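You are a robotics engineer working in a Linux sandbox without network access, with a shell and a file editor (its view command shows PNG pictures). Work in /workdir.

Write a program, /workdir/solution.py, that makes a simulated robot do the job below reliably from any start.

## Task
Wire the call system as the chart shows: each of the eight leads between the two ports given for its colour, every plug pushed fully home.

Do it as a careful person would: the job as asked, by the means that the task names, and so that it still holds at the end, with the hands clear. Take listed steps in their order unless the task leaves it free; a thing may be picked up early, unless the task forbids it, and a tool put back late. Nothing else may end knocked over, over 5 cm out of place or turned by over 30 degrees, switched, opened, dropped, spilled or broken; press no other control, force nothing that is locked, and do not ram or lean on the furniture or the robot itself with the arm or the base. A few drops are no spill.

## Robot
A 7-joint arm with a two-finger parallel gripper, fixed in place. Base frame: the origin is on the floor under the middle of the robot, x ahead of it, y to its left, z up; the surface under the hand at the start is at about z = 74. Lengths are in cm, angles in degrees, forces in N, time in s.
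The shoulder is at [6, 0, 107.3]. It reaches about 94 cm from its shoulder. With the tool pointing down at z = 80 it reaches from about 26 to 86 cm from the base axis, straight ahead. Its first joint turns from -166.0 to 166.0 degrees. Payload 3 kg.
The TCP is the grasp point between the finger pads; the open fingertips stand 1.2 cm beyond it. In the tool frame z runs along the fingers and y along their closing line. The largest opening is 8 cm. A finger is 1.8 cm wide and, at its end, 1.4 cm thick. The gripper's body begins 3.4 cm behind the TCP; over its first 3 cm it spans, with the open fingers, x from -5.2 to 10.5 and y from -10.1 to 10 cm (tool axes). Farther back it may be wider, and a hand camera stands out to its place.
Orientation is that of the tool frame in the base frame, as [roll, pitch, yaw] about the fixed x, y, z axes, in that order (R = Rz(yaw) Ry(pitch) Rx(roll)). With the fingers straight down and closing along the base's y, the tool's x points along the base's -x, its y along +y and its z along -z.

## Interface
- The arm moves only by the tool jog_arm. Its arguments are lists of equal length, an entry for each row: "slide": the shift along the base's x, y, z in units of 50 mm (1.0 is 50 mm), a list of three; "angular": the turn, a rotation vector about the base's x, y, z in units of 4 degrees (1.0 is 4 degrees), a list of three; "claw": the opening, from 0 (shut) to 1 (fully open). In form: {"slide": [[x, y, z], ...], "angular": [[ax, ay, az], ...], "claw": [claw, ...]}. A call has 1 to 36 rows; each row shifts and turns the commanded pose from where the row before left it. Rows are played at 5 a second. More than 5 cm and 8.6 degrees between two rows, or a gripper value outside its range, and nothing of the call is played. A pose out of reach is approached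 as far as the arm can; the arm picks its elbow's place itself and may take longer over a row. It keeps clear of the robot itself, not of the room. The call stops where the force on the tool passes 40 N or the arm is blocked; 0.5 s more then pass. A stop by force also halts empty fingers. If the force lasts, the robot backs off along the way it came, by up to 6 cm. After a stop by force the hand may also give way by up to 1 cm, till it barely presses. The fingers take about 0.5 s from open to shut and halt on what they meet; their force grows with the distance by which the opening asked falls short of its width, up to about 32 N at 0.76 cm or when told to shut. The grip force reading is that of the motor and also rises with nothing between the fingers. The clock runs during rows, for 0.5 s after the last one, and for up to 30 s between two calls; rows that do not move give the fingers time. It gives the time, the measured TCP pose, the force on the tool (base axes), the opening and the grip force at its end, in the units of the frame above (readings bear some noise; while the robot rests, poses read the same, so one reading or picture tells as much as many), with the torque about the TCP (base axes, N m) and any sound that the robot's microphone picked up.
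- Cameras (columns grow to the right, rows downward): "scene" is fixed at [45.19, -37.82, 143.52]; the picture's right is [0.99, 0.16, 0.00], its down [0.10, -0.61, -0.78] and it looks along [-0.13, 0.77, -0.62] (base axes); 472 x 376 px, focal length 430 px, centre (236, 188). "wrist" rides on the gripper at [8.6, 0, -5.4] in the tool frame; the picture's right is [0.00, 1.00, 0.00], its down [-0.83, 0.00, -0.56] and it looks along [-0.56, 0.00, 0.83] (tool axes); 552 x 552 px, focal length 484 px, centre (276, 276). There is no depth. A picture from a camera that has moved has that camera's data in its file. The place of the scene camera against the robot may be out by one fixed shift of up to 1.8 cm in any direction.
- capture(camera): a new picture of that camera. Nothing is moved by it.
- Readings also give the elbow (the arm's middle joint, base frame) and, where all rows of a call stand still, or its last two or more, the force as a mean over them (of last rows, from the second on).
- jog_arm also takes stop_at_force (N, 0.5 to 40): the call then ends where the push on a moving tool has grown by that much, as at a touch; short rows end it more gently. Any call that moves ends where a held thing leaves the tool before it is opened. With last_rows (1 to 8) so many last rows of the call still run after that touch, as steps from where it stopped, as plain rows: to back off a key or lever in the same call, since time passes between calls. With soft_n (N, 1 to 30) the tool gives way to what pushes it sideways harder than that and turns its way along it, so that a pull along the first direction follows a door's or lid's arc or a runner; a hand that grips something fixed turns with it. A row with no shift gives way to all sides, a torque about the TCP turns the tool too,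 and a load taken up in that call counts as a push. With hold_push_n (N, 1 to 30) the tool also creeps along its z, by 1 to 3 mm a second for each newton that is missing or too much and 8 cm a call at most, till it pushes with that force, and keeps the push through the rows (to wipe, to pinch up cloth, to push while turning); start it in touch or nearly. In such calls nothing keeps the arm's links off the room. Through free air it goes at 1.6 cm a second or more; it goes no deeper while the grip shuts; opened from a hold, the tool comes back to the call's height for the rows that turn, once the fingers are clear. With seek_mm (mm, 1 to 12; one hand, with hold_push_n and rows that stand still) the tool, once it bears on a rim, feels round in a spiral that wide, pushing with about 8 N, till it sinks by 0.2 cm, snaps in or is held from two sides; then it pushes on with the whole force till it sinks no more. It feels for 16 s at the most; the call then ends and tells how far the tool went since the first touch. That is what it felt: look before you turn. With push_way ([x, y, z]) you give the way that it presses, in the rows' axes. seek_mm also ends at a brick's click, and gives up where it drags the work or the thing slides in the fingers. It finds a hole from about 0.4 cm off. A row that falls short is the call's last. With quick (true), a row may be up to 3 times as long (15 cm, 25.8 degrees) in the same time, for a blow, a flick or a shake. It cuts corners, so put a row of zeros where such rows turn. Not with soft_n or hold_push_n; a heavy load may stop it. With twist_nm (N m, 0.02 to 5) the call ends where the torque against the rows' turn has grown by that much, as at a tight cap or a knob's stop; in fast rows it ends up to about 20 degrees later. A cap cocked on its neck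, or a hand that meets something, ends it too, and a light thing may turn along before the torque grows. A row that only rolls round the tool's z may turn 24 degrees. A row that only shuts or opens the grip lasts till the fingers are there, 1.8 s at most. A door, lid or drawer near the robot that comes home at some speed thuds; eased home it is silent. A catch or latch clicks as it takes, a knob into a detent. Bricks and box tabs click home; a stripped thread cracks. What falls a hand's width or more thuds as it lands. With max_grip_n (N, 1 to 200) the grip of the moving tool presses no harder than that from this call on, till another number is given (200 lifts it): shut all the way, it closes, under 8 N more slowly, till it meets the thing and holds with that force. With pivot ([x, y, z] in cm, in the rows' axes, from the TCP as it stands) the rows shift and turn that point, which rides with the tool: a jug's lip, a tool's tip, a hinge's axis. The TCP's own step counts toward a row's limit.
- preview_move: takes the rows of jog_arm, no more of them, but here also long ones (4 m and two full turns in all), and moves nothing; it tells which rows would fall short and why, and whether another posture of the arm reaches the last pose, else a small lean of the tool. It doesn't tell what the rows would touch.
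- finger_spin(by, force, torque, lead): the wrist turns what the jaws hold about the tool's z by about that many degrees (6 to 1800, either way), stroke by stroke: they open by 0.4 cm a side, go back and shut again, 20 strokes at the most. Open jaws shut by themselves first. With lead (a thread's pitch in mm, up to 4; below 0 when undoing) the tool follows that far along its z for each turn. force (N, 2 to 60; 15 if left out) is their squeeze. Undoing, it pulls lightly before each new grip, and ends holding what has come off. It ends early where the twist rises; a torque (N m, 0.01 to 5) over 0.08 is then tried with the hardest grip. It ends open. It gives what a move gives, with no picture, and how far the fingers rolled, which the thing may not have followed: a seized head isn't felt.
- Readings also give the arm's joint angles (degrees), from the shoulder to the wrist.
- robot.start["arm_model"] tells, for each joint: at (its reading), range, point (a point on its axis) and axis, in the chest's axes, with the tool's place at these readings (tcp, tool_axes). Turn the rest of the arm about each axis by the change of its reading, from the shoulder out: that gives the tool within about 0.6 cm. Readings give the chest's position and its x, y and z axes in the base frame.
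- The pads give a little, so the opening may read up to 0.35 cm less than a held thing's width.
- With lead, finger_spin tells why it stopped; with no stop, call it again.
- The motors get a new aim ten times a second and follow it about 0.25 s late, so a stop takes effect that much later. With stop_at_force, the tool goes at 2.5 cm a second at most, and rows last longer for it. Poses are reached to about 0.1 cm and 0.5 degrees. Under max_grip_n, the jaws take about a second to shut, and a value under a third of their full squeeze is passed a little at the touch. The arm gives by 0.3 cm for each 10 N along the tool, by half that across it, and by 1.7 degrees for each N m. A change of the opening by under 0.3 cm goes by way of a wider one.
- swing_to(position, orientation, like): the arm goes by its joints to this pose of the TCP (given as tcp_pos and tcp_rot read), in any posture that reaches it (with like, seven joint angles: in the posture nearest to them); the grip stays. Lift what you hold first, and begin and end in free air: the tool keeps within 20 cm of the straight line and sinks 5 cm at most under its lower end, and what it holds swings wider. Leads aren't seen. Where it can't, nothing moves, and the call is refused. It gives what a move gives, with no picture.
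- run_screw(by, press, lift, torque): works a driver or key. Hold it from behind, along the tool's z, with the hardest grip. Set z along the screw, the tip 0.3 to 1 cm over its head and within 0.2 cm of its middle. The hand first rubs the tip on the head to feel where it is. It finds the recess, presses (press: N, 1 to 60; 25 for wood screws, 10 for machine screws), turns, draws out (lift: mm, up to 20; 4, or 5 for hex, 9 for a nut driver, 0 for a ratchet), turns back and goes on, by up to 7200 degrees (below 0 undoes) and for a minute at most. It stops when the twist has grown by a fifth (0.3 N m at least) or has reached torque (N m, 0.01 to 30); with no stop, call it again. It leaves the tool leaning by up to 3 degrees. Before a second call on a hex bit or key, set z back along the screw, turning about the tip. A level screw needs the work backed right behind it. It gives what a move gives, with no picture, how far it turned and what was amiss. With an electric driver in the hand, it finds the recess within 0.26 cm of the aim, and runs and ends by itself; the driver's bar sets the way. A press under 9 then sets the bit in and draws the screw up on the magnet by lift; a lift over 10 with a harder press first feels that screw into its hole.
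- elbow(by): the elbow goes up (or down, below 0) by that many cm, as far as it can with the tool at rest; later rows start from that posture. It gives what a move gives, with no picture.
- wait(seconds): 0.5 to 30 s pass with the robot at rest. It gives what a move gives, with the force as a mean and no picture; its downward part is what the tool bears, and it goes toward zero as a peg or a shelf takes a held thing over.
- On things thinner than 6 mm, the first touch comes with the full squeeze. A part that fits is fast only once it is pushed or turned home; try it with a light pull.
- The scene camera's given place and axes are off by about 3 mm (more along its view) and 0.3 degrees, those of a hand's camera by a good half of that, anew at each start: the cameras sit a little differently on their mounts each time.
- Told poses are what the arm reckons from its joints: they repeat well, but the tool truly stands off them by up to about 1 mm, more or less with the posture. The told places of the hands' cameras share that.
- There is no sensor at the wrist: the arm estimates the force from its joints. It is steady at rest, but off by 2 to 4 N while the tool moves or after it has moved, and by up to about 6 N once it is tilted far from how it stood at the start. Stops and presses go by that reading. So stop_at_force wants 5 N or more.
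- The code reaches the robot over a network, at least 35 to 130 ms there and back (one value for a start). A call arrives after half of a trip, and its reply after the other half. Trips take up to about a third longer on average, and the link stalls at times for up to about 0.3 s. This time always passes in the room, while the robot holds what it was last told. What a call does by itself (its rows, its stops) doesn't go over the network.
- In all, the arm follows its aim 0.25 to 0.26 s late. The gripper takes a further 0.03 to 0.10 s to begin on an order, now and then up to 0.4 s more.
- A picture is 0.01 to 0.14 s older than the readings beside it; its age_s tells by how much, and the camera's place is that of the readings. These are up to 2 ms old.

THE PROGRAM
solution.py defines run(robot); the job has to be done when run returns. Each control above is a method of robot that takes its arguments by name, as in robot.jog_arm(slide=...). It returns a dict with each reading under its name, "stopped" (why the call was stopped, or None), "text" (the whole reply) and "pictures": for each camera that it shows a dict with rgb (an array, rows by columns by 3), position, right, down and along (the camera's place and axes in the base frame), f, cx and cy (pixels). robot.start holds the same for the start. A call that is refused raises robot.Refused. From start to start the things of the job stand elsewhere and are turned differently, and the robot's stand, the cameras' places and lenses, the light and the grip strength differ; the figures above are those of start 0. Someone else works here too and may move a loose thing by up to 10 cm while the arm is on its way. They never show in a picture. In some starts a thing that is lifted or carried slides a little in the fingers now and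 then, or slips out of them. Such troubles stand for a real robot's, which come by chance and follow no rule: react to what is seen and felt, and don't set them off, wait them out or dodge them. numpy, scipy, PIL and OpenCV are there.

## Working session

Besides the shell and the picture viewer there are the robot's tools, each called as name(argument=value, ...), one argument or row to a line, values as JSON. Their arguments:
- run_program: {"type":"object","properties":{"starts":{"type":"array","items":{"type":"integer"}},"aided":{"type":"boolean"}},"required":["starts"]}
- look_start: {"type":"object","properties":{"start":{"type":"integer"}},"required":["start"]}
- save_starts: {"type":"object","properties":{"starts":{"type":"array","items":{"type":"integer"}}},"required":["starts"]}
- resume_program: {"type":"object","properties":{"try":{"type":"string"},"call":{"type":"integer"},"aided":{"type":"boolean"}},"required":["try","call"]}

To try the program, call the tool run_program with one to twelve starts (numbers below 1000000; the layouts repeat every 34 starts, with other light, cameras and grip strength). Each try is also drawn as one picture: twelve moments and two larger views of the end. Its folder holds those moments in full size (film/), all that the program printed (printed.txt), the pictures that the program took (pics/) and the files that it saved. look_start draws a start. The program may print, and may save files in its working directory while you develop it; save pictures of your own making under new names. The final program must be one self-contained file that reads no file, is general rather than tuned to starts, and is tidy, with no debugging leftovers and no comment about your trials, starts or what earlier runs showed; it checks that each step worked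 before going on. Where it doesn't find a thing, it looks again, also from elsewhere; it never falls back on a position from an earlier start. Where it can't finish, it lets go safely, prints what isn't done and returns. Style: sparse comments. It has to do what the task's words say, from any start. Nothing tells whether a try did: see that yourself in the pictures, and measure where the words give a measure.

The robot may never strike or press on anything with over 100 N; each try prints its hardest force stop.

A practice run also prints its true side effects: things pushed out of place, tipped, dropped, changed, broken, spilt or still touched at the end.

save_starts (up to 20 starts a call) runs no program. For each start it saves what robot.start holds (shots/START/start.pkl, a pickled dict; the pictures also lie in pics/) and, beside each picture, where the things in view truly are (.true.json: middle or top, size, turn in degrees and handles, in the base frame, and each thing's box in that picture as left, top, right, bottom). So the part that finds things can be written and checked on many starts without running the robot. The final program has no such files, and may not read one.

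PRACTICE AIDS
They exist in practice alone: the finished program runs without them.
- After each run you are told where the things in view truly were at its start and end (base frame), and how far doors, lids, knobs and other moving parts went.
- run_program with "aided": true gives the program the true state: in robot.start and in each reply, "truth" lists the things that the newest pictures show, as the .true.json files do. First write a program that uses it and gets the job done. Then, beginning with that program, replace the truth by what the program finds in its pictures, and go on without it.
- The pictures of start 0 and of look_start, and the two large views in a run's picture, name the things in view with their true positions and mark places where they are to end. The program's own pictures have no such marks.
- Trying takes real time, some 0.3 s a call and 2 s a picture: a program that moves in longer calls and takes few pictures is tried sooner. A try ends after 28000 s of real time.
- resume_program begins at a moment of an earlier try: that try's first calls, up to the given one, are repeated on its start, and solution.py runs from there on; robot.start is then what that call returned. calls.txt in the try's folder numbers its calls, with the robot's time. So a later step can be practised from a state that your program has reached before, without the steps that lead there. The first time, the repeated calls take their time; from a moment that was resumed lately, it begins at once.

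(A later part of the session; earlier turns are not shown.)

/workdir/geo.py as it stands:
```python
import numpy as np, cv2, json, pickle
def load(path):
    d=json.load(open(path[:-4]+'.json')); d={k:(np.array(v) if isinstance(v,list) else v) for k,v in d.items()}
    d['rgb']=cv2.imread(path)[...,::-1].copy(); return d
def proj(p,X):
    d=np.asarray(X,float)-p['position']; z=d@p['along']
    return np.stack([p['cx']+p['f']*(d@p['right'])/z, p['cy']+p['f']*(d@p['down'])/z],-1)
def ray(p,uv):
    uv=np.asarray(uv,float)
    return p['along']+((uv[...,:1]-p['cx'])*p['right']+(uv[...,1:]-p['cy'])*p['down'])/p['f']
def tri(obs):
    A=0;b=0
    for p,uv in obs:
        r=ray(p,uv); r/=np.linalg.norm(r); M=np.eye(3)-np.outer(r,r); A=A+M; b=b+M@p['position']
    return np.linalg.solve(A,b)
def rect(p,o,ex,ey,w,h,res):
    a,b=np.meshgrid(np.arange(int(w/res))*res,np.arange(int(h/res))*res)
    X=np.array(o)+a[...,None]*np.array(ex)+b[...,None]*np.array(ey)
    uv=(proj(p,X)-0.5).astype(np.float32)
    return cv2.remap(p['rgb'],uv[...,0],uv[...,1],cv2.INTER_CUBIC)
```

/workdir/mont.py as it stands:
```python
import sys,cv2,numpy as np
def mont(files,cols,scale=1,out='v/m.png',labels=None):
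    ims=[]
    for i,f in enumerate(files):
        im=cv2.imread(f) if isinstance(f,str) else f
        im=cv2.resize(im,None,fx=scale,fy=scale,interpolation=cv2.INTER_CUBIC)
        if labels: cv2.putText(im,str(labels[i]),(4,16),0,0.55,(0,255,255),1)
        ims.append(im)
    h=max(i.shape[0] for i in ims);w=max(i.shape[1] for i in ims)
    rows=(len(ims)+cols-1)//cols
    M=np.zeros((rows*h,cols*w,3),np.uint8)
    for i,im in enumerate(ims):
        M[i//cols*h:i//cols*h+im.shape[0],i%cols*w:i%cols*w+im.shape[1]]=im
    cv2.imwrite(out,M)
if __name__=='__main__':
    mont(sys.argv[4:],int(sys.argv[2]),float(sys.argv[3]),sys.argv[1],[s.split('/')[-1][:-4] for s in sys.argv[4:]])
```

```bash
cd /workdir; cut -c1-420 runs/005_start1/printed.txt | head -12; python3 mont.py v/a.png 3 1 $(ls runs/005_start1/pics/*.png | tail -n +3)
```

```text
want [44.  7. 90.] -> time: 2.8 | tcp_pos: [43.99, 7.04, 90.0] | tcp_rot: [-179.8, 0.0, 177.2] | contact_force: [1.0, 1.1, -0.4] | ft_torque: [-0.07, 0.27, -0.05] | finger_gap: 3.23 | gripper_force: 0.1
want [48.7  10.05 80.  ] -> time: 4.3 | tcp_pos: [48.74, 10.07, 79.97] | tcp_rot: [179.9, 0.1, 176.7] | contact_force: [-0.3, 1.1, -1.1] | ft_torque: [-0.15, -0.06, 0.04] | finger_gap: 3.23 | gripper_force: 0.1
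want [48.7  10.05 76.  ] -> time: 5.6 | tcp_pos: [48.71, 9.99, 76.04] | tcp_rot: [180.0, 0.0, 177.2] | contact_force: [-0.4, 0.3, -0.7] | ft_torque: [0.06, 0.16, -0.07] | finger_gap: 3.23 | gripper_force: 0.1
want [48.7  10.05 74.8 ] -> time: 8.3 | tcp_pos: [48.7, 9.98, 75.24] | tcp_rot: [180.0, 0.0, 177.2] | contact_force: [-0.8, 0.5, -0.2] | ft_torque: [-0.11, -0.02, 0.1] | finger_gap: 3.23 | gripper_force: 0.1 | stops so far: 1, the hardest at 40 N | stopped in row 11: the force on the tool passed its limit at 40 N (the readings are from after the stop); the commanded pose is now the measured one
want [48.7  10.05 75.35] -> time: 9.5 | tcp_pos: [48.64, 10.05, 75.37] | tcp_rot: [180.0, 0.0, 177.2] | contact_force: [-0.3, 1.1, -1.3] | mean force: [-0.38, 1.06, -1.35] | ft_torque: [0.0, 0.07, -0.01] | finger_gap: 3.23 | gripper_force: 0.2 | stops so far: 1, the hardest at 40 N
want [48.64 10.05 75.37] -> time: 11.1 | tcp_pos: [48.64, 10.05, 75.37] | tcp_rot: [-180.0, 0.0, 177.1] | contact_force: [-0.5, 0.9, -1.1] | mean force: [-0.4, 0.99, -1.17] | ft_torque: [-0.1, 0.04, -0.05] | finger_gap: 1.09 | gripper_force: 23.6 | stops so far: 1, the hardest at 40 N
want [48.7  10.05 80.  ] -> time: 12.3 | tcp_pos: [48.77, 10.03, 80.0] | tcp_rot: [-180.0, 0.0, 176.7] | contact_force: [0.0, 2.5, -0.8] | ft_torque: [-0.23, 0.04, 0.1] | finger_gap: 1.09 | gripper_force: 23.9 | stops so far: 1, the hardest at 40 N
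want [54.5   3.65 78.  ] -> time: 13.9 | tcp_pos: [54.5, 3.63, 78.02] | tcp_rot: [179.7, 0.1, -179.9] | contact_force: [0.1, 0.8, -0.9] | mean force: [-0.07, 0.8, -0.75] | ft_torque: [-0.19, 0.1, 0.02] | finger_gap: 1.09 | gripper_force: 24.0 | stops so far: 1, the hardest at 40 N
want [55.7   3.65 78.  ] -> time: 15.2 | tcp_pos: [55.69, 3.69, 77.94] | tcp_rot: [-179.6, -0.2, -179.9] | contact_force: [0.2, 1.1, -1.0] | mean force: [0.29, 1.0, -1.23] | ft_torque: [-0.07, 0.13, 0.02] | finger_gap: 1.09 | gripper_force: 24.2 | stops so far: 1, the hardest at 40 N
want [55.9   3.65 78.  ] -> time: 16.4 | tcp_pos: [55.9, 3.7, 78.04] | tcp_rot: [179.7, 0.1, -179.9] | contact_force: [0.2, 1.4, -1.5] | mean force: [0.08, 1.27, -1.48] | ft_torque: [-0.19, 0.01, 0.0] | finger_gap: 1.09 | gripper_force: 24.6 | stops so far: 1, the hardest at 40 N
want [56.1   3.65 78.  ] -> time: 17.5 | tcp_pos: [56.09, 3.54, 77.95] | tcp_rot: [-179.8, 0.3, 179.6] | contact_force: [-0.4, 1.0, -1.3] | mean force: [-0.61, 1.24, -1.37] | ft_torque: [-0.02, -0.14, 0.05] | finger_gap: 1.09 | gripper_force: 23.7 | stops so far: 1, the hardest at 40 N
want [56.3   3.65 78.  ] -> time: 18.7 | tcp_pos: [56.29, 3.64, 78.05] | tcp_rot: [180.0, -0.4, -179.9] | contact_force: [0.1, 0.2, -1.9] | mean force: [0.02, 0.2, -1.86] | ft_torque: [-0.11, 0.05, 0.03] | finger_gap: 1.09 | gripper_force: 24.1 | stops so far: 1, the hardest at 40 N
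```

View /workdir/v/a.png

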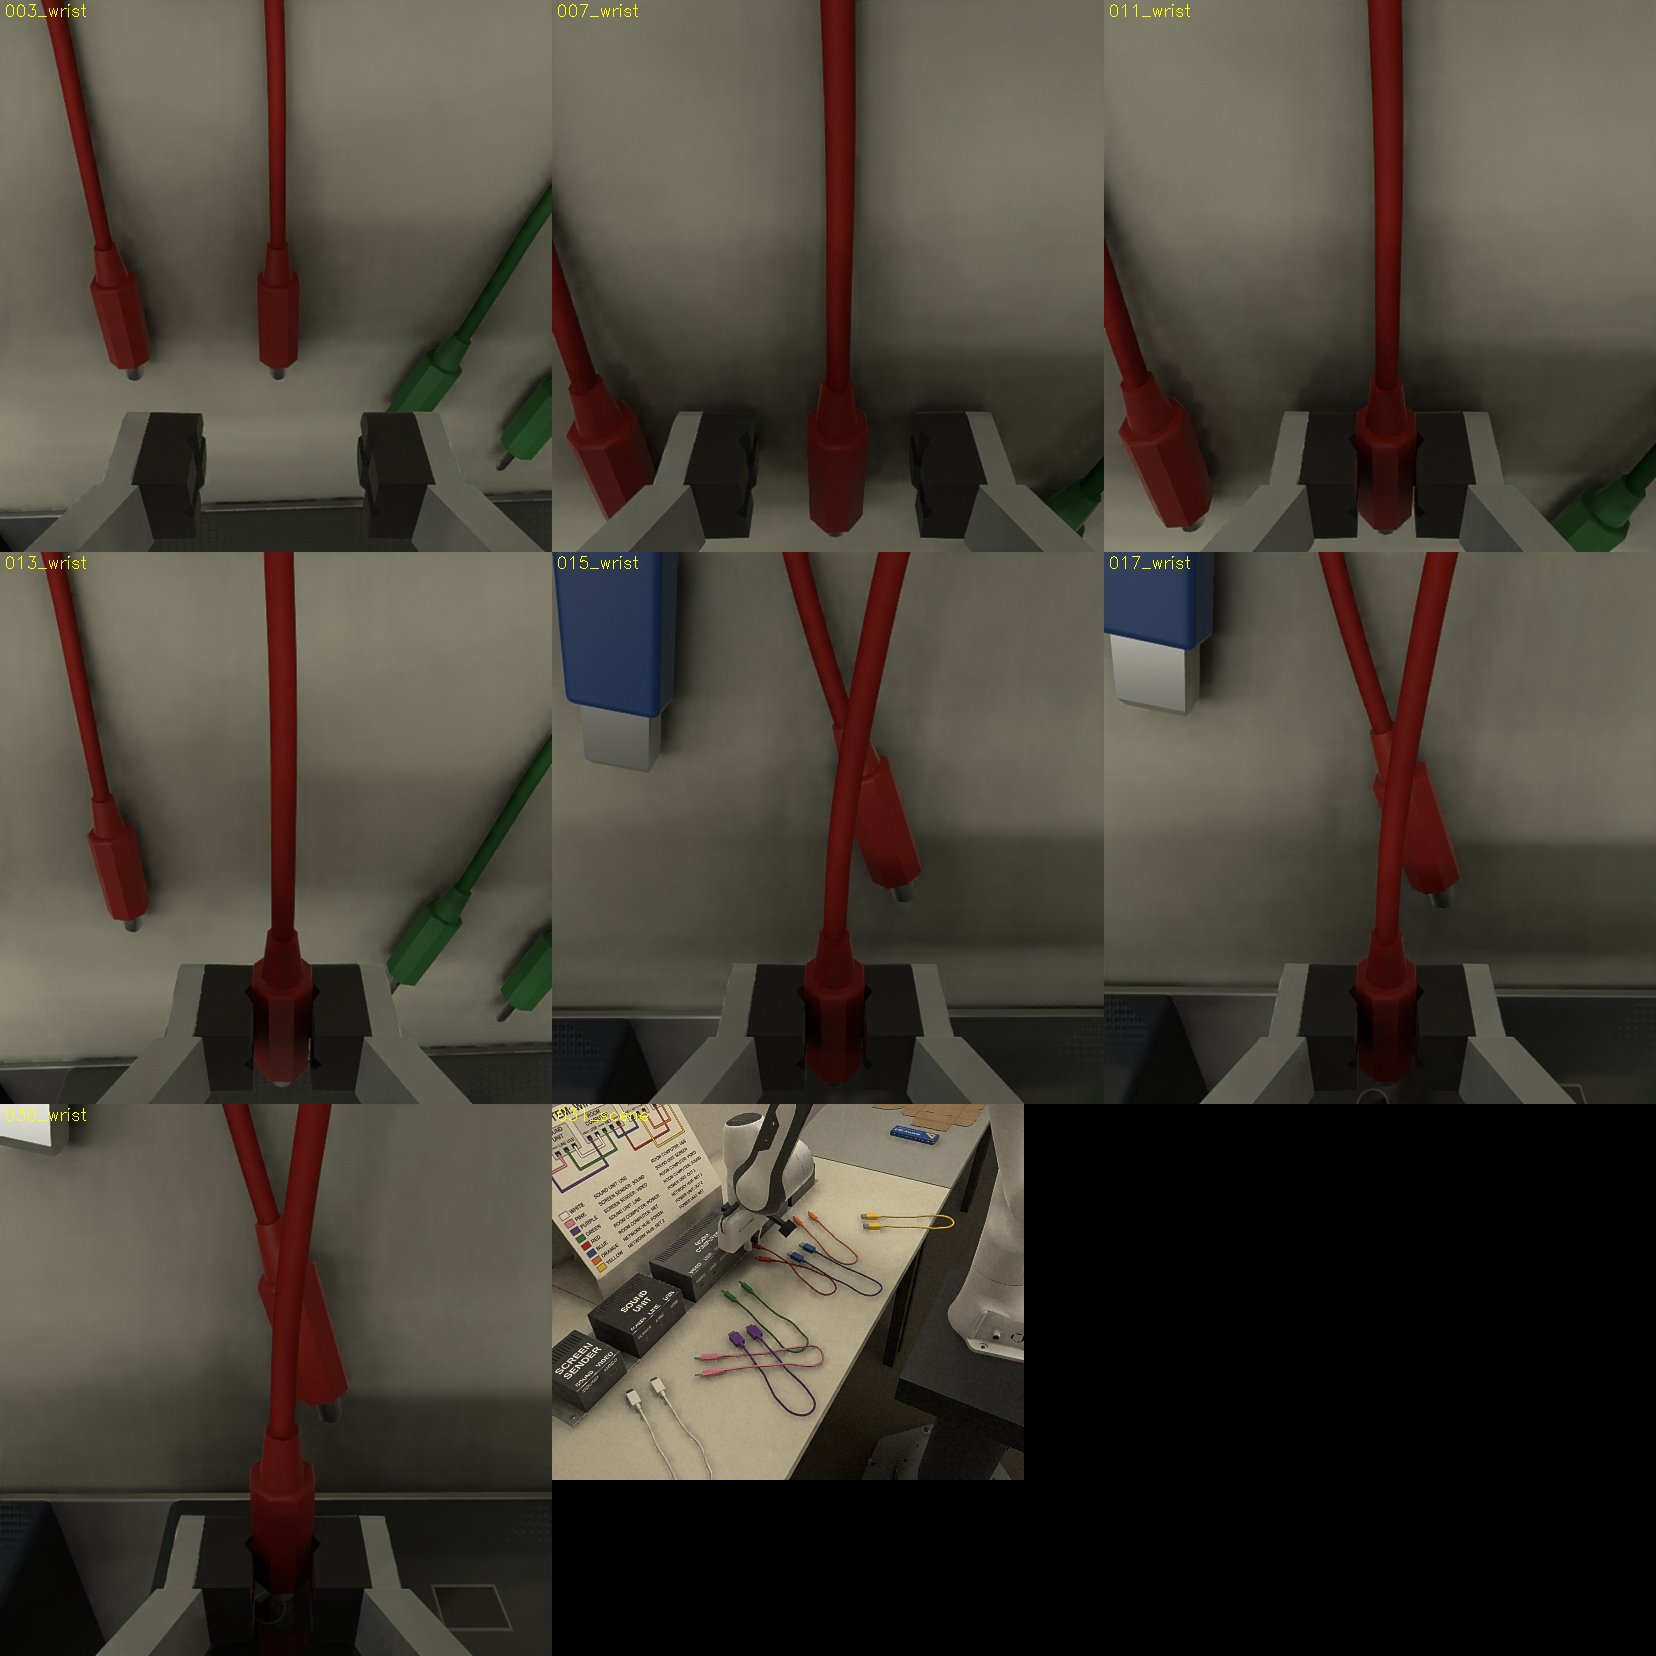

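View /workdir/runs/005_start1/film.png

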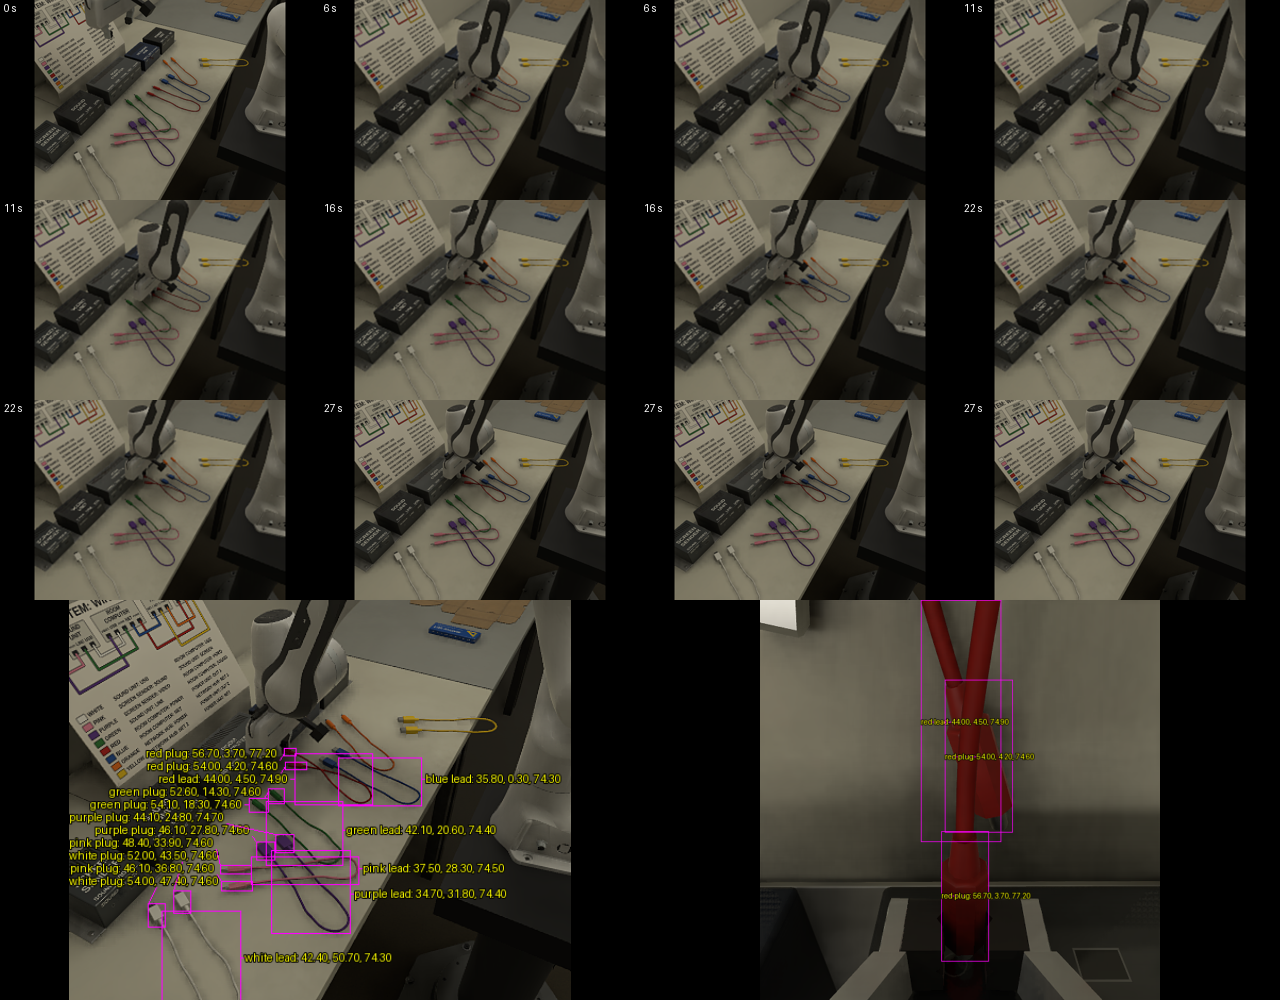

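```bash
cd /workdir; cat > lib0.py <<'E'
import numpy as np, pickle, time
from scipy.spatial.transform import Rotation as Rot
def rpy(r): return Rot.from_euler('xyz', r, degrees=True).as_matrix()
def toolR(yaw, tilt=0):
    return Rot.from_euler('z', yaw, degrees=True).as_matrix() @ Rot.from_euler('y', -tilt, degrees=True).as_matrix() @ np.diag([-1., 1, -1])
class Arm:
    def __init__(s, robot):
        s.r = robot; s.last = robot.start; s.claw = min(1,s.last['finger_gap']/8); s.log=[]
        s.sync()
    def sync(s): s.p = np.array(s.last['tcp_pos']); s.R = rpy(s.last['tcp_rot'])
    def show(s,p=None):
        print('want', None if p is None else np.round(p,2), '->', ' | '.join(l for l in s.last['text'].split('\n') if not l.startswith(('joint','elbow','chest','stops so','ft_t'))))
    def go(s, p=None, R=None, claw=None, step=3.0, rest=0, **kw):
        p0 = s.p; R0 = s.R
        p = p0 if p is None else np.array(p, float); R = R0 if R is None else R
        if claw is not None: s.claw = claw
        w = Rot.from_matrix(R @ R0.T).as_rotvec(degrees=True)
        n = int(max(1, np.ceil(np.linalg.norm(p-p0)/step-1e-6), np.ceil(np.linalg.norm(w)/7)))
        s.last = s.r.jog_arm(slide=[list((p-p0)/n/5)]*n+[[0,0,0]]*rest, angular=[list(w/n/4)]*n+[[0,0,0]]*rest, claw=[s.claw]*(n+rest), **kw)
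        s.p=p; s.R=R
        if s.last['stopped'] or 'hold_push_n' in kw: s.sync()
        s.show(p)
        return s.last
    def cap(s, cam='wrist'):
        r = s.r.capture(camera=cam); s.log.append(r); 
        print('   truth',[(t['name'],t['centre'],t['yaw'],t['tilt']) for t in r.get('truth',[]) if 'plug' in t['name'] and t['centre'][2]>75])
        return r
    def save(s): pickle.dump(s.log, open('log.pkl','wb'))
E
cat lib0.py > solution.py; cat >> solution.py <<'E'
def run(robot):
    a = Arm(robot)
    a.go([44, 7, 90], toolR(-3), claw=0.4, rest=1)
    a.go([48.5, 10.05, 80], toolR(-3), rest=1)
    a.go([48.5, 10.05, 75.35], toolR(-3), step=1.5, rest=1)
    a.go(claw=0, rest=3)
    a.go([48.5, 10.05, 80], toolR(-3), rest=1)
    a.go([54.5, 3.45, 77.95], toolR(0), rest=2)
    a.go([55.7, 3.45, 77.95], toolR(0), rest=2); a.cap()
    for x in np.arange(56.0,58,0.15):
        r=a.go([x, 3.45, 77.95], toolR(0), rest=2)
        if np.linalg.norm(r['contact_force'])>16: break
    a.cap()
    a.go(a.p-[0.2,0,0],rest=2); a.go(a.p-[0.15,0,0],rest=2); a.go(a.p-[0.15,0,0],rest=2); a.cap()
    a.go(claw=0.35,rest=3); a.cap()
    a.go(a.p+[0,0,6]); a.cap()
    # green by seek, 0.2 off
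    R=toolR(-22); c=np.array([52.6,14.3,75.35])-0.7*np.array([np.cos(np.radians(-22)),np.sin(np.radians(-22)),0])
    a.go(c+[0,0,6],R,rest=1); a.go(c,step=1.5,rest=1); a.go(claw=0,rest=3); a.go(c+[0,0,4])
    a.go([54.5,12.2,77.95],toolR(0),rest=1); a.go([55.5,12.2,77.95],rest=1); a.cap()
    a.go(rest=3,hold_push_n=14,seek_mm=4,push_way=[1,0,0]); print(a.last); a.cap()
    a.go(claw=0.35,rest=3); a.cap()
    a.go(a.p+[0,0,6]); a.cap()
    a.save()
E
sed -i 's/; print(a.last);/; print({k:v for k,v in a.last.items() if k!="truth"});/' solution.py
```

```text
(no output)
```

run_program(
  starts=[1],
  aided=true,
)

```text
start 1: the program ran to its end; ended at 50 s after 42 calls; force stops 0; side effects: none; picture: runs/006_start1/film.png
truly, at the start (base frame, cm): white lead middle [42.4, 50.7, 74.3]; white plug middle [54.0, 47.4, 74.6], turned -116.0 degrees; white plug middle [52.0, 43.5, 74.6], turned -116.0 degrees; pink lead middle [37.5, 28.3, 74.5]; pink plug middle [46.1, 36.8, 74.6], turned -48.0 degrees; pink plug middle [48.4, 33.9, 74.6], turned -56.0 degrees; purple lead middle [34.7, 31.8, 74.4]; purple plug middle [46.1, 27.8, 74.6], turned -116.0 degrees; purple plug middle [44.1, 24.8, 74.7], turned -117.0 degrees; green lead middle [42.1, 20.6, 74.4]; green plug middle [54.1, 18.3, 74.6], turned -107.0 degrees; green plug middle [52.6, 14.3, 74.6], turned -112.0 degrees; red lead middle [37.2, 8.4, 74.3]; red plug middle [49.1, 10.0, 74.6], turned -93.0 degrees; red plug middle [48.8, 5.6, 74.6], turned -93.0 degrees; blue lead middle [35.8, 0.4, 74.3]
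truly, at the end (base frame, cm): white lead middle [42.4, 50.7, 74.3]; white plug middle [54.0, 47.4, 74.6], turned -116.0 degrees; white plug middle [52.0, 43.5, 74.6], turned -116.0 degrees; pink lead middle [39.1, 26.5, 74.5]; pink plug middle [45.8, 36.6, 74.6], turned -48.0 degrees; pink plug middle [48.4, 34.0, 74.6], turned -54.0 degrees; purple lead middle [35.2, 30.0, 74.4]; purple plug middle [46.5, 27.6, 74.6], turned -115.0 degrees; purple plug middle [46.0, 24.5, 74.7], turned -103.0 degrees; green lead middle [46.2, 18.6, 75.3]; green plug middle [56.8, 17.8, 74.6], turned -121.0 degrees; green plug middle [57.9, 12.0, 77.5], turned -90.0 degrees; red lead middle [44.9, 4.3, 74.9]; red plug middle [57.7, 3.4, 77.4], turned -90.0 degrees; red plug middle [54.9, 4.1, 74.6], turned -72.0 degrees; blue lead middle [35.8, 0.3, 74.3]
1.5, -179.9] | contact_force: [-3.5, 0.6, -2.7] | mean force: [-10.0, 1.85, -1.04] | finger_gap: 1.12 | gripper_force: 23.8 | the tool went since the first touch: [1.37, -0.23, 0.29] | heard: snap | stopped in row 4: it sank and bears again, or is held from two sides; the commanded pose is now the measured one
{'stopped': 'stopped in row 4: it sank and bears again, or is held from two sides; the commanded pose is now the measured one', 'text': "time: 47.0\ntcp_pos: [57.23, 12.0, 78.22]\ntcp_rot: [-179.8, -1.5, -179.9]\ncontact_force: [-3.5, 0.6, -2.7]\nmean force: [-10.0, 1.85, -1.04]\nft_torque: [0.01, -0.17, 0.04]\nfinger_gap: 1.12\ngripper_force: 23.8\njoint angles: [16.4, 27.8, -2.8, 129.7, 3.6, 24.1, 10.4]\nelbow: [27.2, 5.81, 131.41]\njoints allow a turn about the tool's z of: [150.0, -260.0]\nthe tool went since the first touch: [1.37, -0.23, 0.29]\nchest position: [-0.0, 0.01, 107.31]\nchest axes: [[1.0, 0.0, 0.0], [0.0, 1.0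, 0.0], [0.0, 0.0, 1.0]]\nheard: snap\nstopped in row 4: it sank and bears again, or is held from two sides; the commanded pose is now the measured one", 'time': 47.0, 'tcp_pos': [57.23, 12.0, 78.22], 'tcp_rot': [-179.8, -1.5, -179.9], 'contact_force': [-3.5, 0.6, -2.7], 'mean force': [-10.0, 1.85, -1.04], 'ft_torque': [0.01, -0.17, 0.04], 'finger_gap': 1.12, 'gripper_force': 23.8, 'joint angles': [16.4, 27.8, -2.8, 129.7, 3.6, 24.1, 10.4], 'elbow': [27.2, 5.81, 131.41], "joints allow a turn about the tool's z of": [150.0, -260.0], 'the tool went since the first touch': [1.37, -0.23, 0.29], 'chest position': [-0.0, 0.01, 107.31], 'chest axes': [[1.0, 0.0, 0.0], [0.0, 1.0, 0.0], [0.0, 0.0, 1.0]], 'heard': 'snap', 'stopped in row 4': 'it sank and bears again, or is held from two sides; the commanded pose is now the measured one', 'pictures': {}}
   truth [('green plug', [57.9, 12.0, 77.5], -90.0, 90), ('red plug', [57.7, 3.4, 77.4], -90.0, 93)]
want [57.23 12.   78.22] -> time: 48.6 | tcp_pos: [57.23, 12.0, 78.22] | tcp_rot: [-179.8, -1.5, -179.9] | contact_force: [-2.1, 1.0, -2.7] | mean force: [-2.22, 0.97, -2.84] | finger_gap: 2.82 | gripper_force: 0.0
   truth [('green plug', [57.9, 12.0, 77.5], -90.0, 90), ('red plug', [57.7, 3.4, 77.4], -90.0, 93)]
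want [57.23 12.   84.22] -> time: 49.6 | tcp_pos: [57.26, 12.0, 84.17] | tcp_rot: [-179.8, -1.5, -179.9] | contact_force: [-1.5, 0.1, -1.5] | finger_gap: 2.82 | gripper_force: 0.1
   truth [('green plug', [57.9, 12.0, 77.5], -90.0, 90), ('red plug', [57.7, 3.4, 77.4], -90.0, 93)]
```

```bash
cd /workdir; cut -c1-420 runs/006_start1/printed.txt | sed -n '6,42p' | sed 's/contact_force[^|]*| mean/mean/; s/gripper_force//'; python3 mont.py v/a.png 5 0.7 $(ls runs/006_start1/pics/*.png | tail -n +3)
```

```text
want [54.5   3.45 77.95] -> time: 10.4 | tcp_pos: [54.5, 3.42, 78.01] | tcp_rot: [180.0, -0.1, 179.9] | mean force: [-0.82, -0.13, -0.56] | finger_gap: 1.12 | : 24.3
want [55.7   3.45 77.95] -> time: 11.5 | tcp_pos: [55.69, 3.45, 78.02] | tcp_rot: [180.0, -0.1, 179.9] | mean force: [-2.1, -0.65, -0.91] | finger_gap: 1.12 | : 24.8
   truth [('red plug', [56.2, 3.5, 77.4], -90.0, 91)]
want [56.    3.45 77.95] -> time: 12.8 | tcp_pos: [55.97, 3.41, 78.05] | tcp_rot: [180.0, -0.1, 179.9] | mean force: [-1.92, 0.26, 0.25] | finger_gap: 1.12 | : 23.9
want [56.15  3.45 77.95] -> time: 13.9 | tcp_pos: [56.14, 3.47, 77.96] | tcp_rot: [180.0, -0.1, 179.9] | mean force: [-1.01, -0.1, 0.56] | finger_gap: 1.12 | : 23.5
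want [56.3   3.45 77.95] -> time: 15.1 | tcp_pos: [56.3, 3.42, 78.02] | tcp_rot: [180.0, -0.1, 179.9] | mean force: [-2.73, 0.23, 0.37] | finger_gap: 1.12 | : 23.9
want [56.45  3.45 77.95] -> time: 16.2 | tcp_pos: [56.35, 3.43, 78.03] | tcp_rot: [180.0, -0.2, 179.8] | mean force: [-3.78, -1.1, 0.57] | finger_gap: 1.12 | : 24.0
want [56.6   3.45 77.95] -> time: 17.4 | tcp_pos: [56.45, 3.41, 78.03] | tcp_rot: [180.0, -0.2, 179.8] | mean force: [-5.28, -0.41, 0.97] | finger_gap: 1.09 | : 23.5
want [56.75  3.45 77.95] -> time: 18.6 | tcp_pos: [56.54, 3.41, 78.02] | tcp_rot: [180.0, -0.3, 179.8] | mean force: [-7.37, -1.15, 1.37] | finger_gap: 1.09 | : 23.3
want [56.9   3.45 77.95] -> time: 19.7 | tcp_pos: [56.62, 3.42, 78.02] | tcp_rot: [180.0, -0.3, 179.8] | mean force: [-9.15, -1.56, 1.57] | finger_gap: 1.09 | : 24.1
want [57.05  3.45 77.95] -> time: 20.9 | tcp_pos: [56.7, 3.41, 78.03] | tcp_rot: [180.0, -0.4, 179.8] | mean force: [-11.26, -1.19, 1.99] | finger_gap: 1.09 | : 24.6
want [57.2   3.45 77.95] -> time: 22.0 | tcp_pos: [56.95, 3.41, 78.03] | tcp_rot: [180.0, -0.3, 179.8] | mean force: [-10.23, -1.69, 1.53] | finger_gap: 1.09 | : 24.1
want [57.35  3.45 77.95] -> time: 23.2 | tcp_pos: [57.06, 3.42, 78.04] | tcp_rot: [180.0, -0.3, 179.7] | mean force: [-10.11, -1.68, 1.73] | finger_gap: 1.09 | : 24.1 | heard: snap
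want [57.5   3.45 77.95] -> time: 24.4 | tcp_pos: [57.1, 3.41, 78.04] | tcp_rot: [-180.0, -0.4, 179.8] | mean force: [-12.91, -0.57, 2.39] | finger_gap: 1.09 | : 24.5
want [57.65  3.45 77.95] -> time: 25.5 | tcp_pos: [57.11, 3.42, 78.04] | tcp_rot: [180.0, -0.6, 179.7] | mean force: [-15.89, -1.3, 3.6] | finger_gap: 1.09 | : 24.1
   truth [('red plug', [57.7, 3.4, 77.4], -90.0, 93)]
want [57.45  3.45 77.95] -> time: 26.8 | tcp_pos: [57.11, 3.42, 78.04] | tcp_rot: [-179.9, -0.5, 179.7] | mean force: [-11.89, -2.22, 2.5] | finger_gap: 1.09 | : 23.8
want [57.3   3.45 77.95] -> time: 27.9 | tcp_pos: [57.11, 3.41, 78.03] | tcp_rot: [-180.0, -0.4, 179.8] | mean force: [-7.03, -0.58, 0.89] | finger_gap: 1.09 | : 23.8
want [57.15  3.45 77.95] -> time: 29.1 | tcp_pos: [57.11, 3.42, 78.03] | tcp_rot: [-180.0, -0.3, 179.7] | mean force: [-3.16, -1.28, -0.45] | finger_gap: 1.09 | : 23.9
   truth [('red plug', [57.7, 3.4, 77.4], -90.0, 93)]
want [57.15  3.45 77.95] -> time: 30.7 | tcp_pos: [57.19, 3.44, 78.04] | tcp_rot: [179.8, 0.1, 179.7] | mean force: [-0.42, -0.23, -0.99] | finger_gap: 2.82 | : 0.0
   truth [('red plug', [57.7, 3.4, 77.4], -90.0, 93)]
want [57.15  3.45 83.95] -> time: 31.9 | tcp_pos: [57.13, 3.5, 84.0] | tcp_rot: [179.8, 0.2, 179.7] | contact_force: [0.1, 0.3, -1.2] | finger_gap: 2.82 | : 0.1
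   truth [('red plug', [57.7, 3.4, 77.4], -90.0, 93)]
want [51.95 14.56 81.35] -> time: 33.7 | tcp_pos: [51.99, 14.57, 81.36] | tcp_rot: [180.0, 0.2, 158.2] | contact_force: [0.2, 0.2, 0.2] | finger_gap: 2.82 | : 0.0
want [51.95 14.56 75.35] -> time: 35.3 | tcp_pos: [51.93, 14.56, 75.35] | tcp_rot: [-179.9, 0.0, 157.8] | contact_force: [-1.0, 0.4, 0.4] | finger_gap: 2.82 | : 0.1
want [51.95 14.56 75.35] -> time: 36.9 | tcp_pos: [51.92, 14.56, 75.35] | tcp_rot: [-179.9, 0.0, 157.8] | mean force: [-1.08, 0.66, 0.2] | finger_gap: 1.12 | : 24.0
want [51.95 14.56 79.35] -> time: 37.8 | tcp_pos: [51.88, 14.53, 79.36] | tcp_rot: [-179.9, 0.0, 157.8] | contact_force: [0.2, 0.5, -2.2] | finger_gap: 1.12 | : 24.1
want [54.5  12.2  77.95] -> time: 39.4 | tcp_pos: [54.54, 12.18, 77.99] | tcp_rot: [-179.9, 0.1, -180.0] | contact_force: [-2.1, 2.0, -2.2] | finger_gap: 1.12 | : 23.8
want [55.5  12.2  77.95] -> time: 40.3 | tcp_pos: [55.49, 12.17, 78.01] | tcp_rot: [-179.9, 0.1, 179.9] | contact_force: [-2.1, 1.8, -1.5] | finger_gap: 1.12 | : 23.8
   truth [('green plug', [56.2, 12.2, 77.3], -90.0, 91), ('red plug', [57.7, 3.4, 77.4], -90.0, 93)]
want [55.5  12.2  77.95] -> time: 47.0 | tcp_pos: [57.23, 12.0, 78.22] | tcp_rot: [-179.8, -1.5, -179.9] | mean force: [-10.0, 1.85, -1.04] | finger_gap: 1.12 | : 23.8 | the tool went since the first touch: [1.37, -0.23, 0.29] | heard: snap | stopped in row 4: it sank and bears again, or is held from two sides; the commanded pose is now the measured one
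{'stopped': 'stopped in row 4: it sank and bears again, or is held from two sides; the commanded pose is now the measured one', 'text': "time: 47.0\ntcp_pos: [57.23, 12.0, 78.22]\ntcp_rot: [-179.8, -1.5, -179.9]\ncontact_force: [-3.5, 0.6, -2.7]\nmean force: [-10.0, 1.85, -1.04]\nft_torque: [0.01, -0.17, 0.04]\nfinger_gap: 1.12\n: 23.8\njoint angles: [16.4, 27.8, -2.8, 129.7, 3.6, 24.1, 10.4]\nelbow: [27
   truth [('green plug', [57.9, 12.0, 77.5], -90.0, 90), ('red plug', [57.7, 3.4, 77.4], -90.0, 93)]
want [57.23 12.   78.22] -> time: 48.6 | tcp_pos: [57.23, 12.0, 78.22] | tcp_rot: [-179.8, -1.5, -179.9] | mean force: [-2.22, 0.97, -2.84] | finger_gap: 2.82 | : 0.0
   truth [('green plug', [57.9, 12.0, 77.5], -90.0, 90), ('red plug', [57.7, 3.4, 77.4], -90.0, 93)]
want [57.23 12.   84.22] -> time: 49.6 | tcp_pos: [57.26, 12.0, 84.17] | tcp_rot: [-179.8, -1.5, -179.9] | contact_force: [-1.5, 0.1, -1.5] | finger_gap: 2.82 | : 0.1
```

View /workdir/v/a.png

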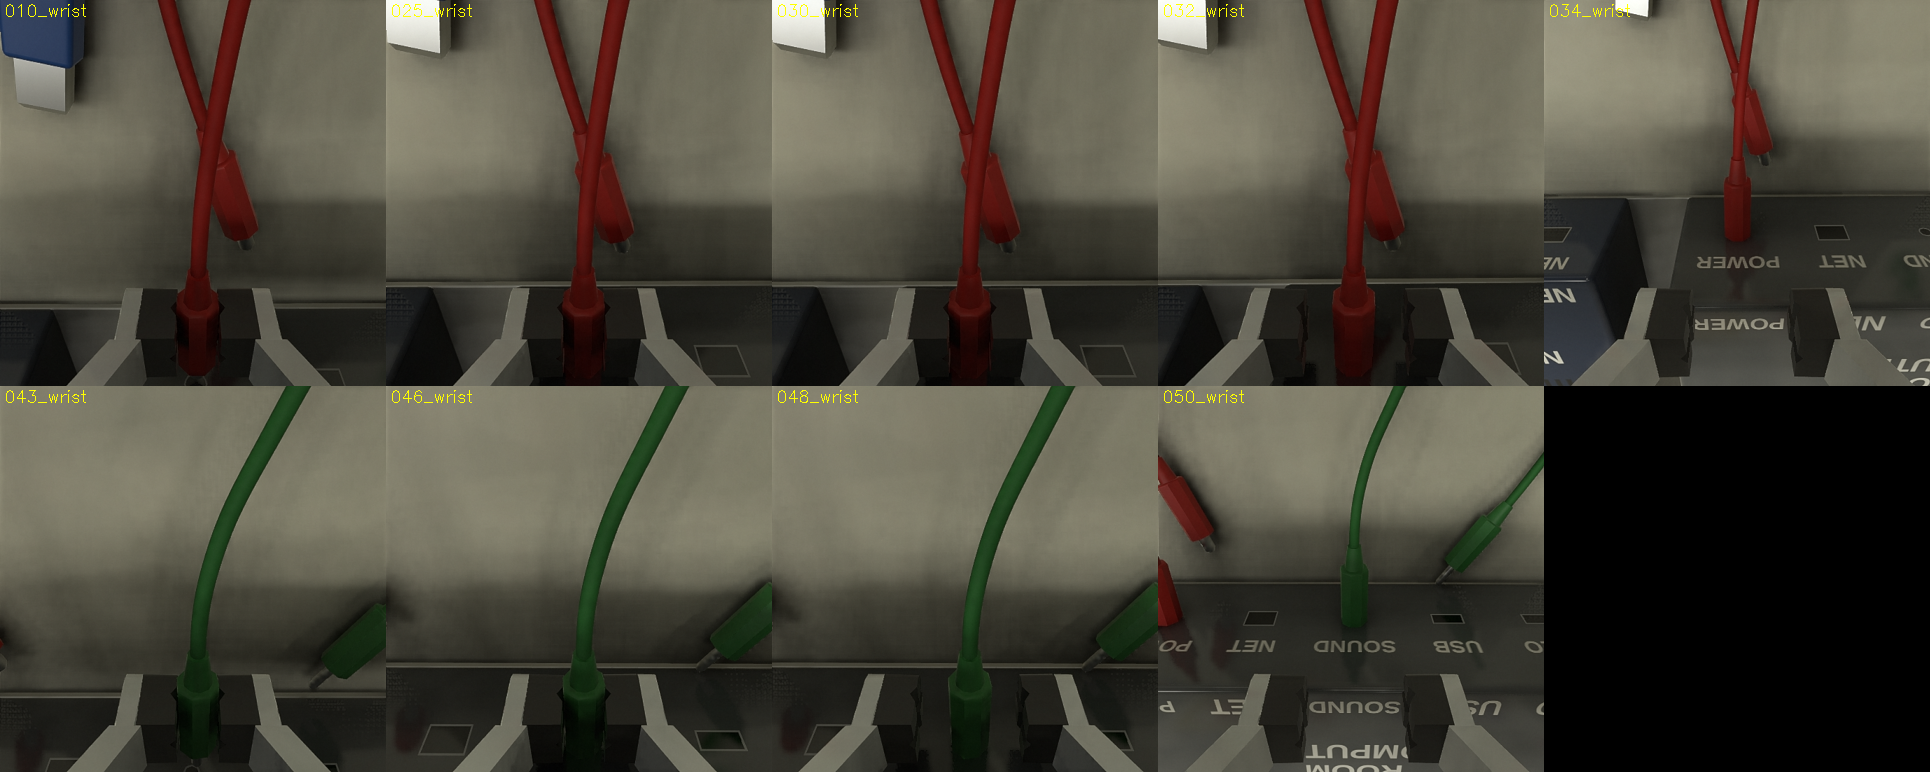

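```bash
cd /workdir; cat lib0.py > solution.py; cat >> solution.py <<'E'
def run(robot):
    a = Arm(robot)
    s=robot.start['pictures']['scene']
    print(s['along'])
    al=s['along'].copy(); al[2]=0; al/=np.linalg.norm(al)
    p=s['position']+al*42; p[2]=s['position'][2]-6
    yaw=np.degrees(np.arctan2(al[1],al[0]))
    a.go([45,0,108],toolR(0))
    a.go(p, toolR(yaw-90), claw=0.4, rest=2); a.cap('scene')
    a.go(p, toolR(yaw-135), rest=2); a.cap('scene')
    a.go(p, toolR(yaw-180), rest=2); a.cap('scene')
    a.go(claw=0.15, rest=2); a.cap('scene')
    a.go(p, toolR(yaw-225), rest=2); a.cap('scene')
    a.go(p, toolR(yaw-270), rest=2); a.cap('scene')
    a.save()
E
```

```text
(no output)
```

run_program(
  starts=[3],
)

```text
start 3: the program ran to its end; ended at 16 s after 13 calls; force stops 0; side effects: none; picture: runs/007_start3/film.png
truly, at the start (base frame, cm): white lead middle [0.9, 54.4, 74.3]; white plug middle [5.8, 65.4, 74.6], turned -35.0 degrees; white plug middle [9.4, 62.9, 74.6], turned -35.0 degrees; pink lead middle [7.1, 49.2, 74.3]; pink plug middle [13.2, 59.9, 74.6], turned -40.0 degrees; pink plug middle [16.5, 57.0, 74.6], turned -40.0 degrees; purple lead middle [17.3, 49.5, 74.3]; purple plug middle [25.2, 58.5, 74.6], turned -52.0 degrees; purple plug middle [27.9, 55.1, 74.6], turned -52.0 degrees; green lead middle [17.4, 38.3, 74.3]; green plug middle [27.4, 47.7, 74.6], turned -55.0 degrees; green plug middle [26.5, 42.9, 74.6], turned -38.0 degrees; red lead middle [22.7, 34.2, 74.4]; red plug middle [31.6, 39.8, 74.6], turned -79.0 degrees; red plug middle [35.4, 37.3, 74.6], turned -69.0 degrees; blue lead middle [40.6, 22.4, 74.3]
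truly, at the end (base frame, cm): white lead middle [0.9, 54.4, 74.3]; white plug middle [5.8, 65.4, 74.6], turned -35.0 degrees; white plug middle [9.4, 62.9, 74.6], turned -35.0 degrees; pink lead middle [7.1, 49.2, 74.3]; pink plug middle [13.2, 59.9, 74.6], turned -40.0 degrees; pink plug middle [16.5, 57.0, 74.6], turned -40.0 degrees; purple lead middle [17.3, 49.5, 74.3]; purple plug middle [25.2, 58.5, 74.6], turned -52.0 degrees; purple plug middle [27.9, 55.1, 74.6], turned -52.0 degrees; green lead middle [17.4, 38.3, 74.3]; green plug middle [27.4, 47.7, 74.6], turned -55.0 degrees; green plug middle [26.5, 42.9, 74.6], turned -38.0 degrees; red lead middle [22.7, 34.2, 74.4]; red plug middle [31.6, 39.8, 74.6], turned -79.0 degrees; red plug middle [35.4, 37.3, 74.6], turned -69.0 degrees; blue lead middle [40.6, 22.4, 74.3]
[-0.5549  0.7904 -0.2597]
want [ 45.   0. 108.] -> time: 1.9 | tcp_pos: [45.03, -0.02, 107.94] | tcp_rot: [179.9, -0.1, -179.9] | contact_force: [-0.1, -0.1, -0.5] | finger_gap: 8.0 | gripper_force: 0.0
want [ 60.62  -4.3  101.57] -> time: 4.1 | tcp_pos: [60.65, -4.29, 101.53] | tcp_rot: [-179.8, 0.1, -144.8] | contact_force: [-0.3, -0.8, -0.8] | mean force: [0.4, -0.21, -0.55] | finger_gap: 3.2 | gripper_force: 0.1
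   truth []
want [ 60.62  -4.3  101.57] -> time: 6.6 | tcp_pos: [60.66, -4.28, 101.55] | tcp_rot: [179.9, 0.1, 170.2] | contact_force: [0.1, -0.1, -2.3] | mean force: [0.0, -0.67, -2.39] | finger_gap: 3.2 | gripper_force: 0.0
   truth []
want [ 60.62  -4.3  101.57] -> time: 9.0 | tcp_pos: [60.65, -4.28, 101.57] | tcp_rot: [179.9, -0.1, 125.0] | contact_force: [0.1, -0.4, -1.9] | mean force: [-0.57, -0.06, -1.66] | finger_gap: 3.2 | gripper_force: 0.0
   truth []
want [ 60.62  -4.3  101.57] -> time: 10.5 | tcp_pos: [60.65, -4.27, 101.57] | tcp_rot: [179.9, -0.1, 125.1] | contact_force: [0.7, 0.0, -1.9] | mean force: [0.47, -0.13, -1.82] | finger_gap: 1.2 | gripper_force: 0.1
   truth []
want [ 60.62  -4.3  101.57] -> time: 12.9 | tcp_pos: [60.67, -4.31, 101.57] | tcp_rot: [179.9, 0.1, 80.1] | contact_force: [0.7, -0.7, -0.9] | mean force: [0.15, -0.45, -1.05] | finger_gap: 1.2 | gripper_force: 0.0
   truth []
want [ 60.62  -4.3  101.57] -> time: 15.8 | tcp_pos: [60.66, -4.29, 101.58] | tcp_rot: [-179.8, -0.1, 35.1] | contact_force: [1.8, 0.7, -0.1] | mean force: [1.24, 0.5, -0.24] | finger_gap: 1.2 | gripper_force: 0.0
   truth []
```

```bash
cd /workdir; python3 - <<'E'
from geo import *
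from mont import mont
L=pickle.load(open('runs/007_start3/log.pkl','rb'))
ims=[]
for r in L:
    p=r['pictures']['scene']
    h=p['along'].copy();h[2]=0;h/=np.linalg.norm(h); ex=np.array([h[1],-h[0],0])
    T=np.array([60.65,-4.29,101.55])
    im=rect(p,T-ex*13+[0,0,17],ex,(0,0,-1),26,20,0.04)[...,::-1].copy()
    for i in range(27): cv2.line(im,(i*25,490),(i*25,500),(0,255,255) if i!=13 else (0,0,255))
    for i in range(21): cv2.line(im,(0,i*25),(10,i*25),(0,255,255) if i!=17 else (0,0,255))
    cv2.circle(im,(325,425),2,(0,0,255))
    ims.append(im)
mont(ims,3,1,'v/a.png')
E
```

```text
(no output)
```

View /workdir/v/a.png

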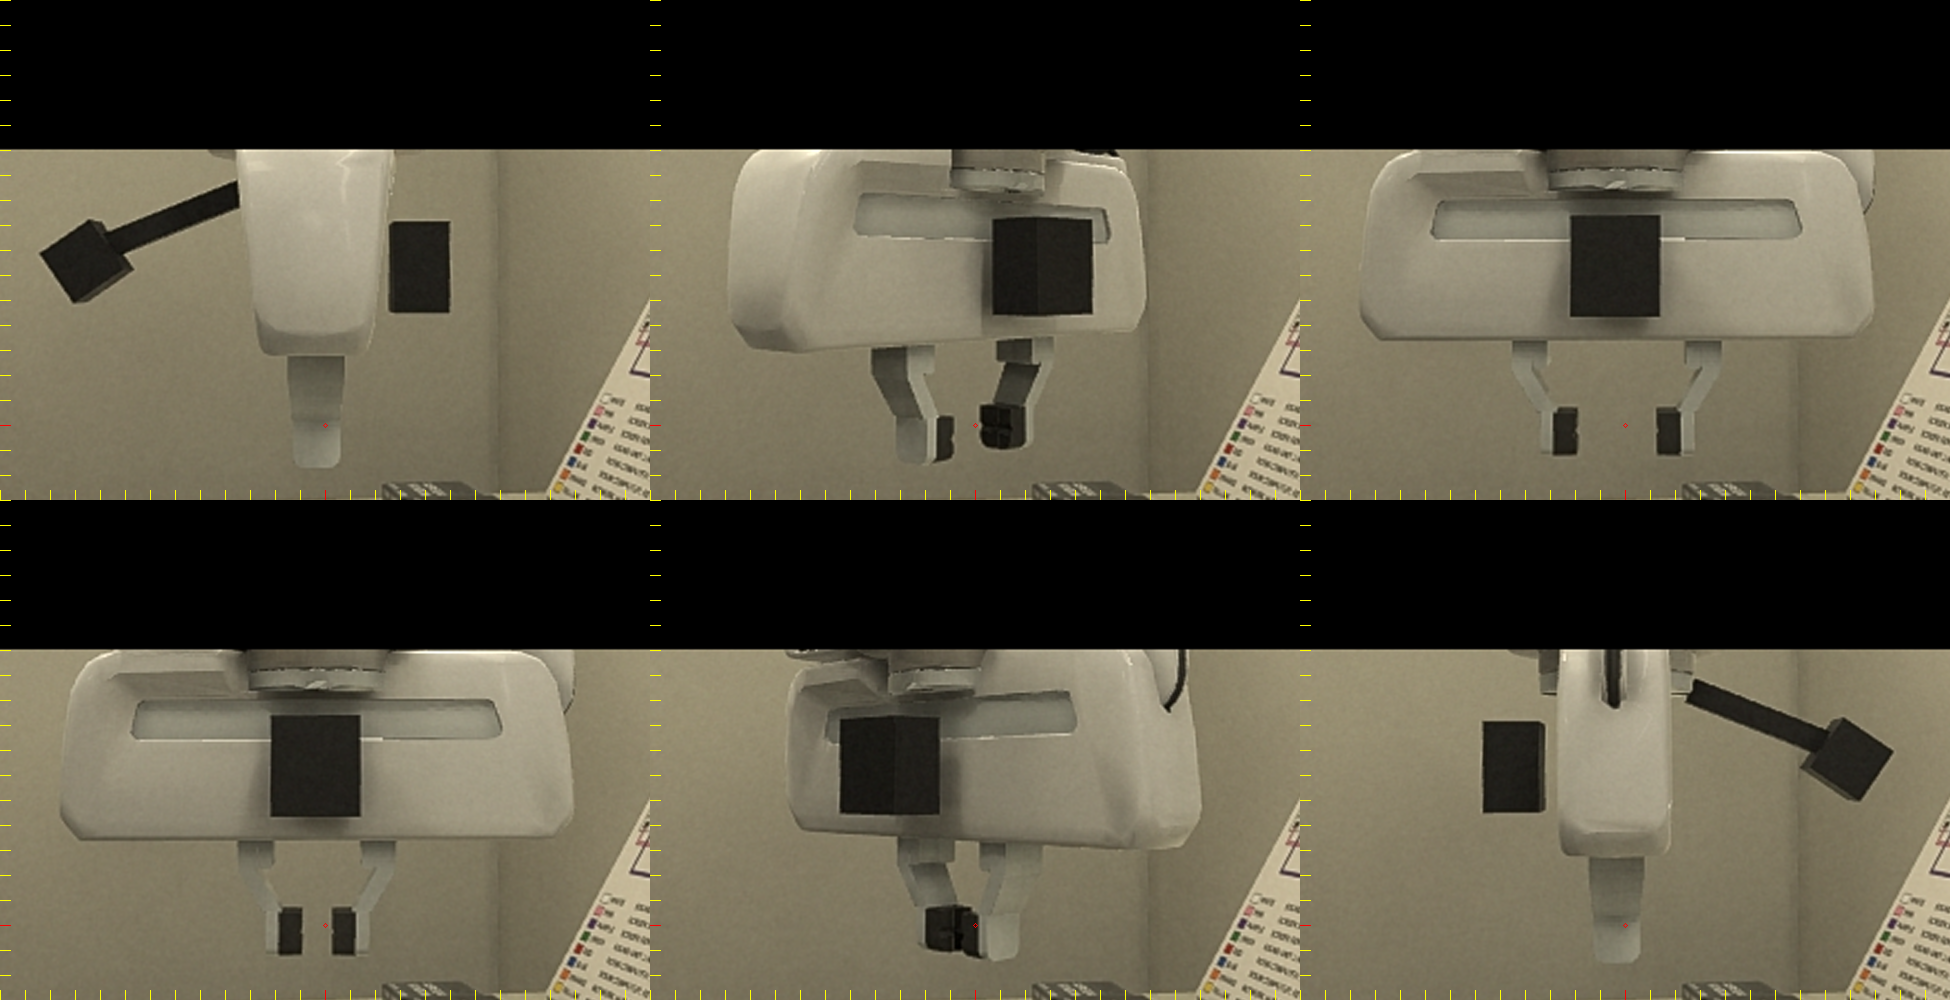

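```bash
cd /workdir; cat lib0.py > solution.py; cat >> solution.py <<'E'
PY=[51.0,46.7,37.9,33.6,29.3,20.55,16.3,12.0,7.72,3.45,-4.75,-9.0,-13.3,-20.75,-25.0,-29.3]
def over(a,y):
    a.go([a.p[0],a.p[1],max(a.p[2],88)],claw=0.4)
    a.go([44,y,104],toolR(0,-12),claw=1,rest=1); r=a.cap()
    print([(t['name'],t['centre'],t['yaw'],t['tilt']) for t in r['truth'] if 'plug' in t['name']])
def do(a,c,ang,port,lift=83):
    R=toolR(ang); c=np.array([c[0],c[1],75.35])-0.8*np.array([np.cos(np.radians(ang)),np.sin(np.radians(ang)),0])
    a.go(c+[0,0,8],R,claw=0.42,rest=1); a.go(c,step=1.5,rest=1); a.go(claw=0,rest=3); a.cap(); a.go([c[0],c[1],lift])
    a.go([min(c[0],50),PY[port],lift],toolR(0),step=2,rest=1); a.cap('scene')
    a.go([53,PY[port],78.25],step=2)
    a.go([55.2,PY[port],78.25],rest=1); a.cap()
    a.go(rest=3,hold_push_n=16,seek_mm=4,push_way=[1,0,0]); a.cap()
    a.go(claw=0.38,rest=3)
def run(robot):
    a = Arm(robot)
    do(a,(48.8,5.6),-3,13); over(a,-8)
    do(a,(52.0,43.5),-26,6); over(a,28)
    do(a,(46.1,36.8),42,0); over(a,38)
    a.save()
E
```

```text
(no output)
```

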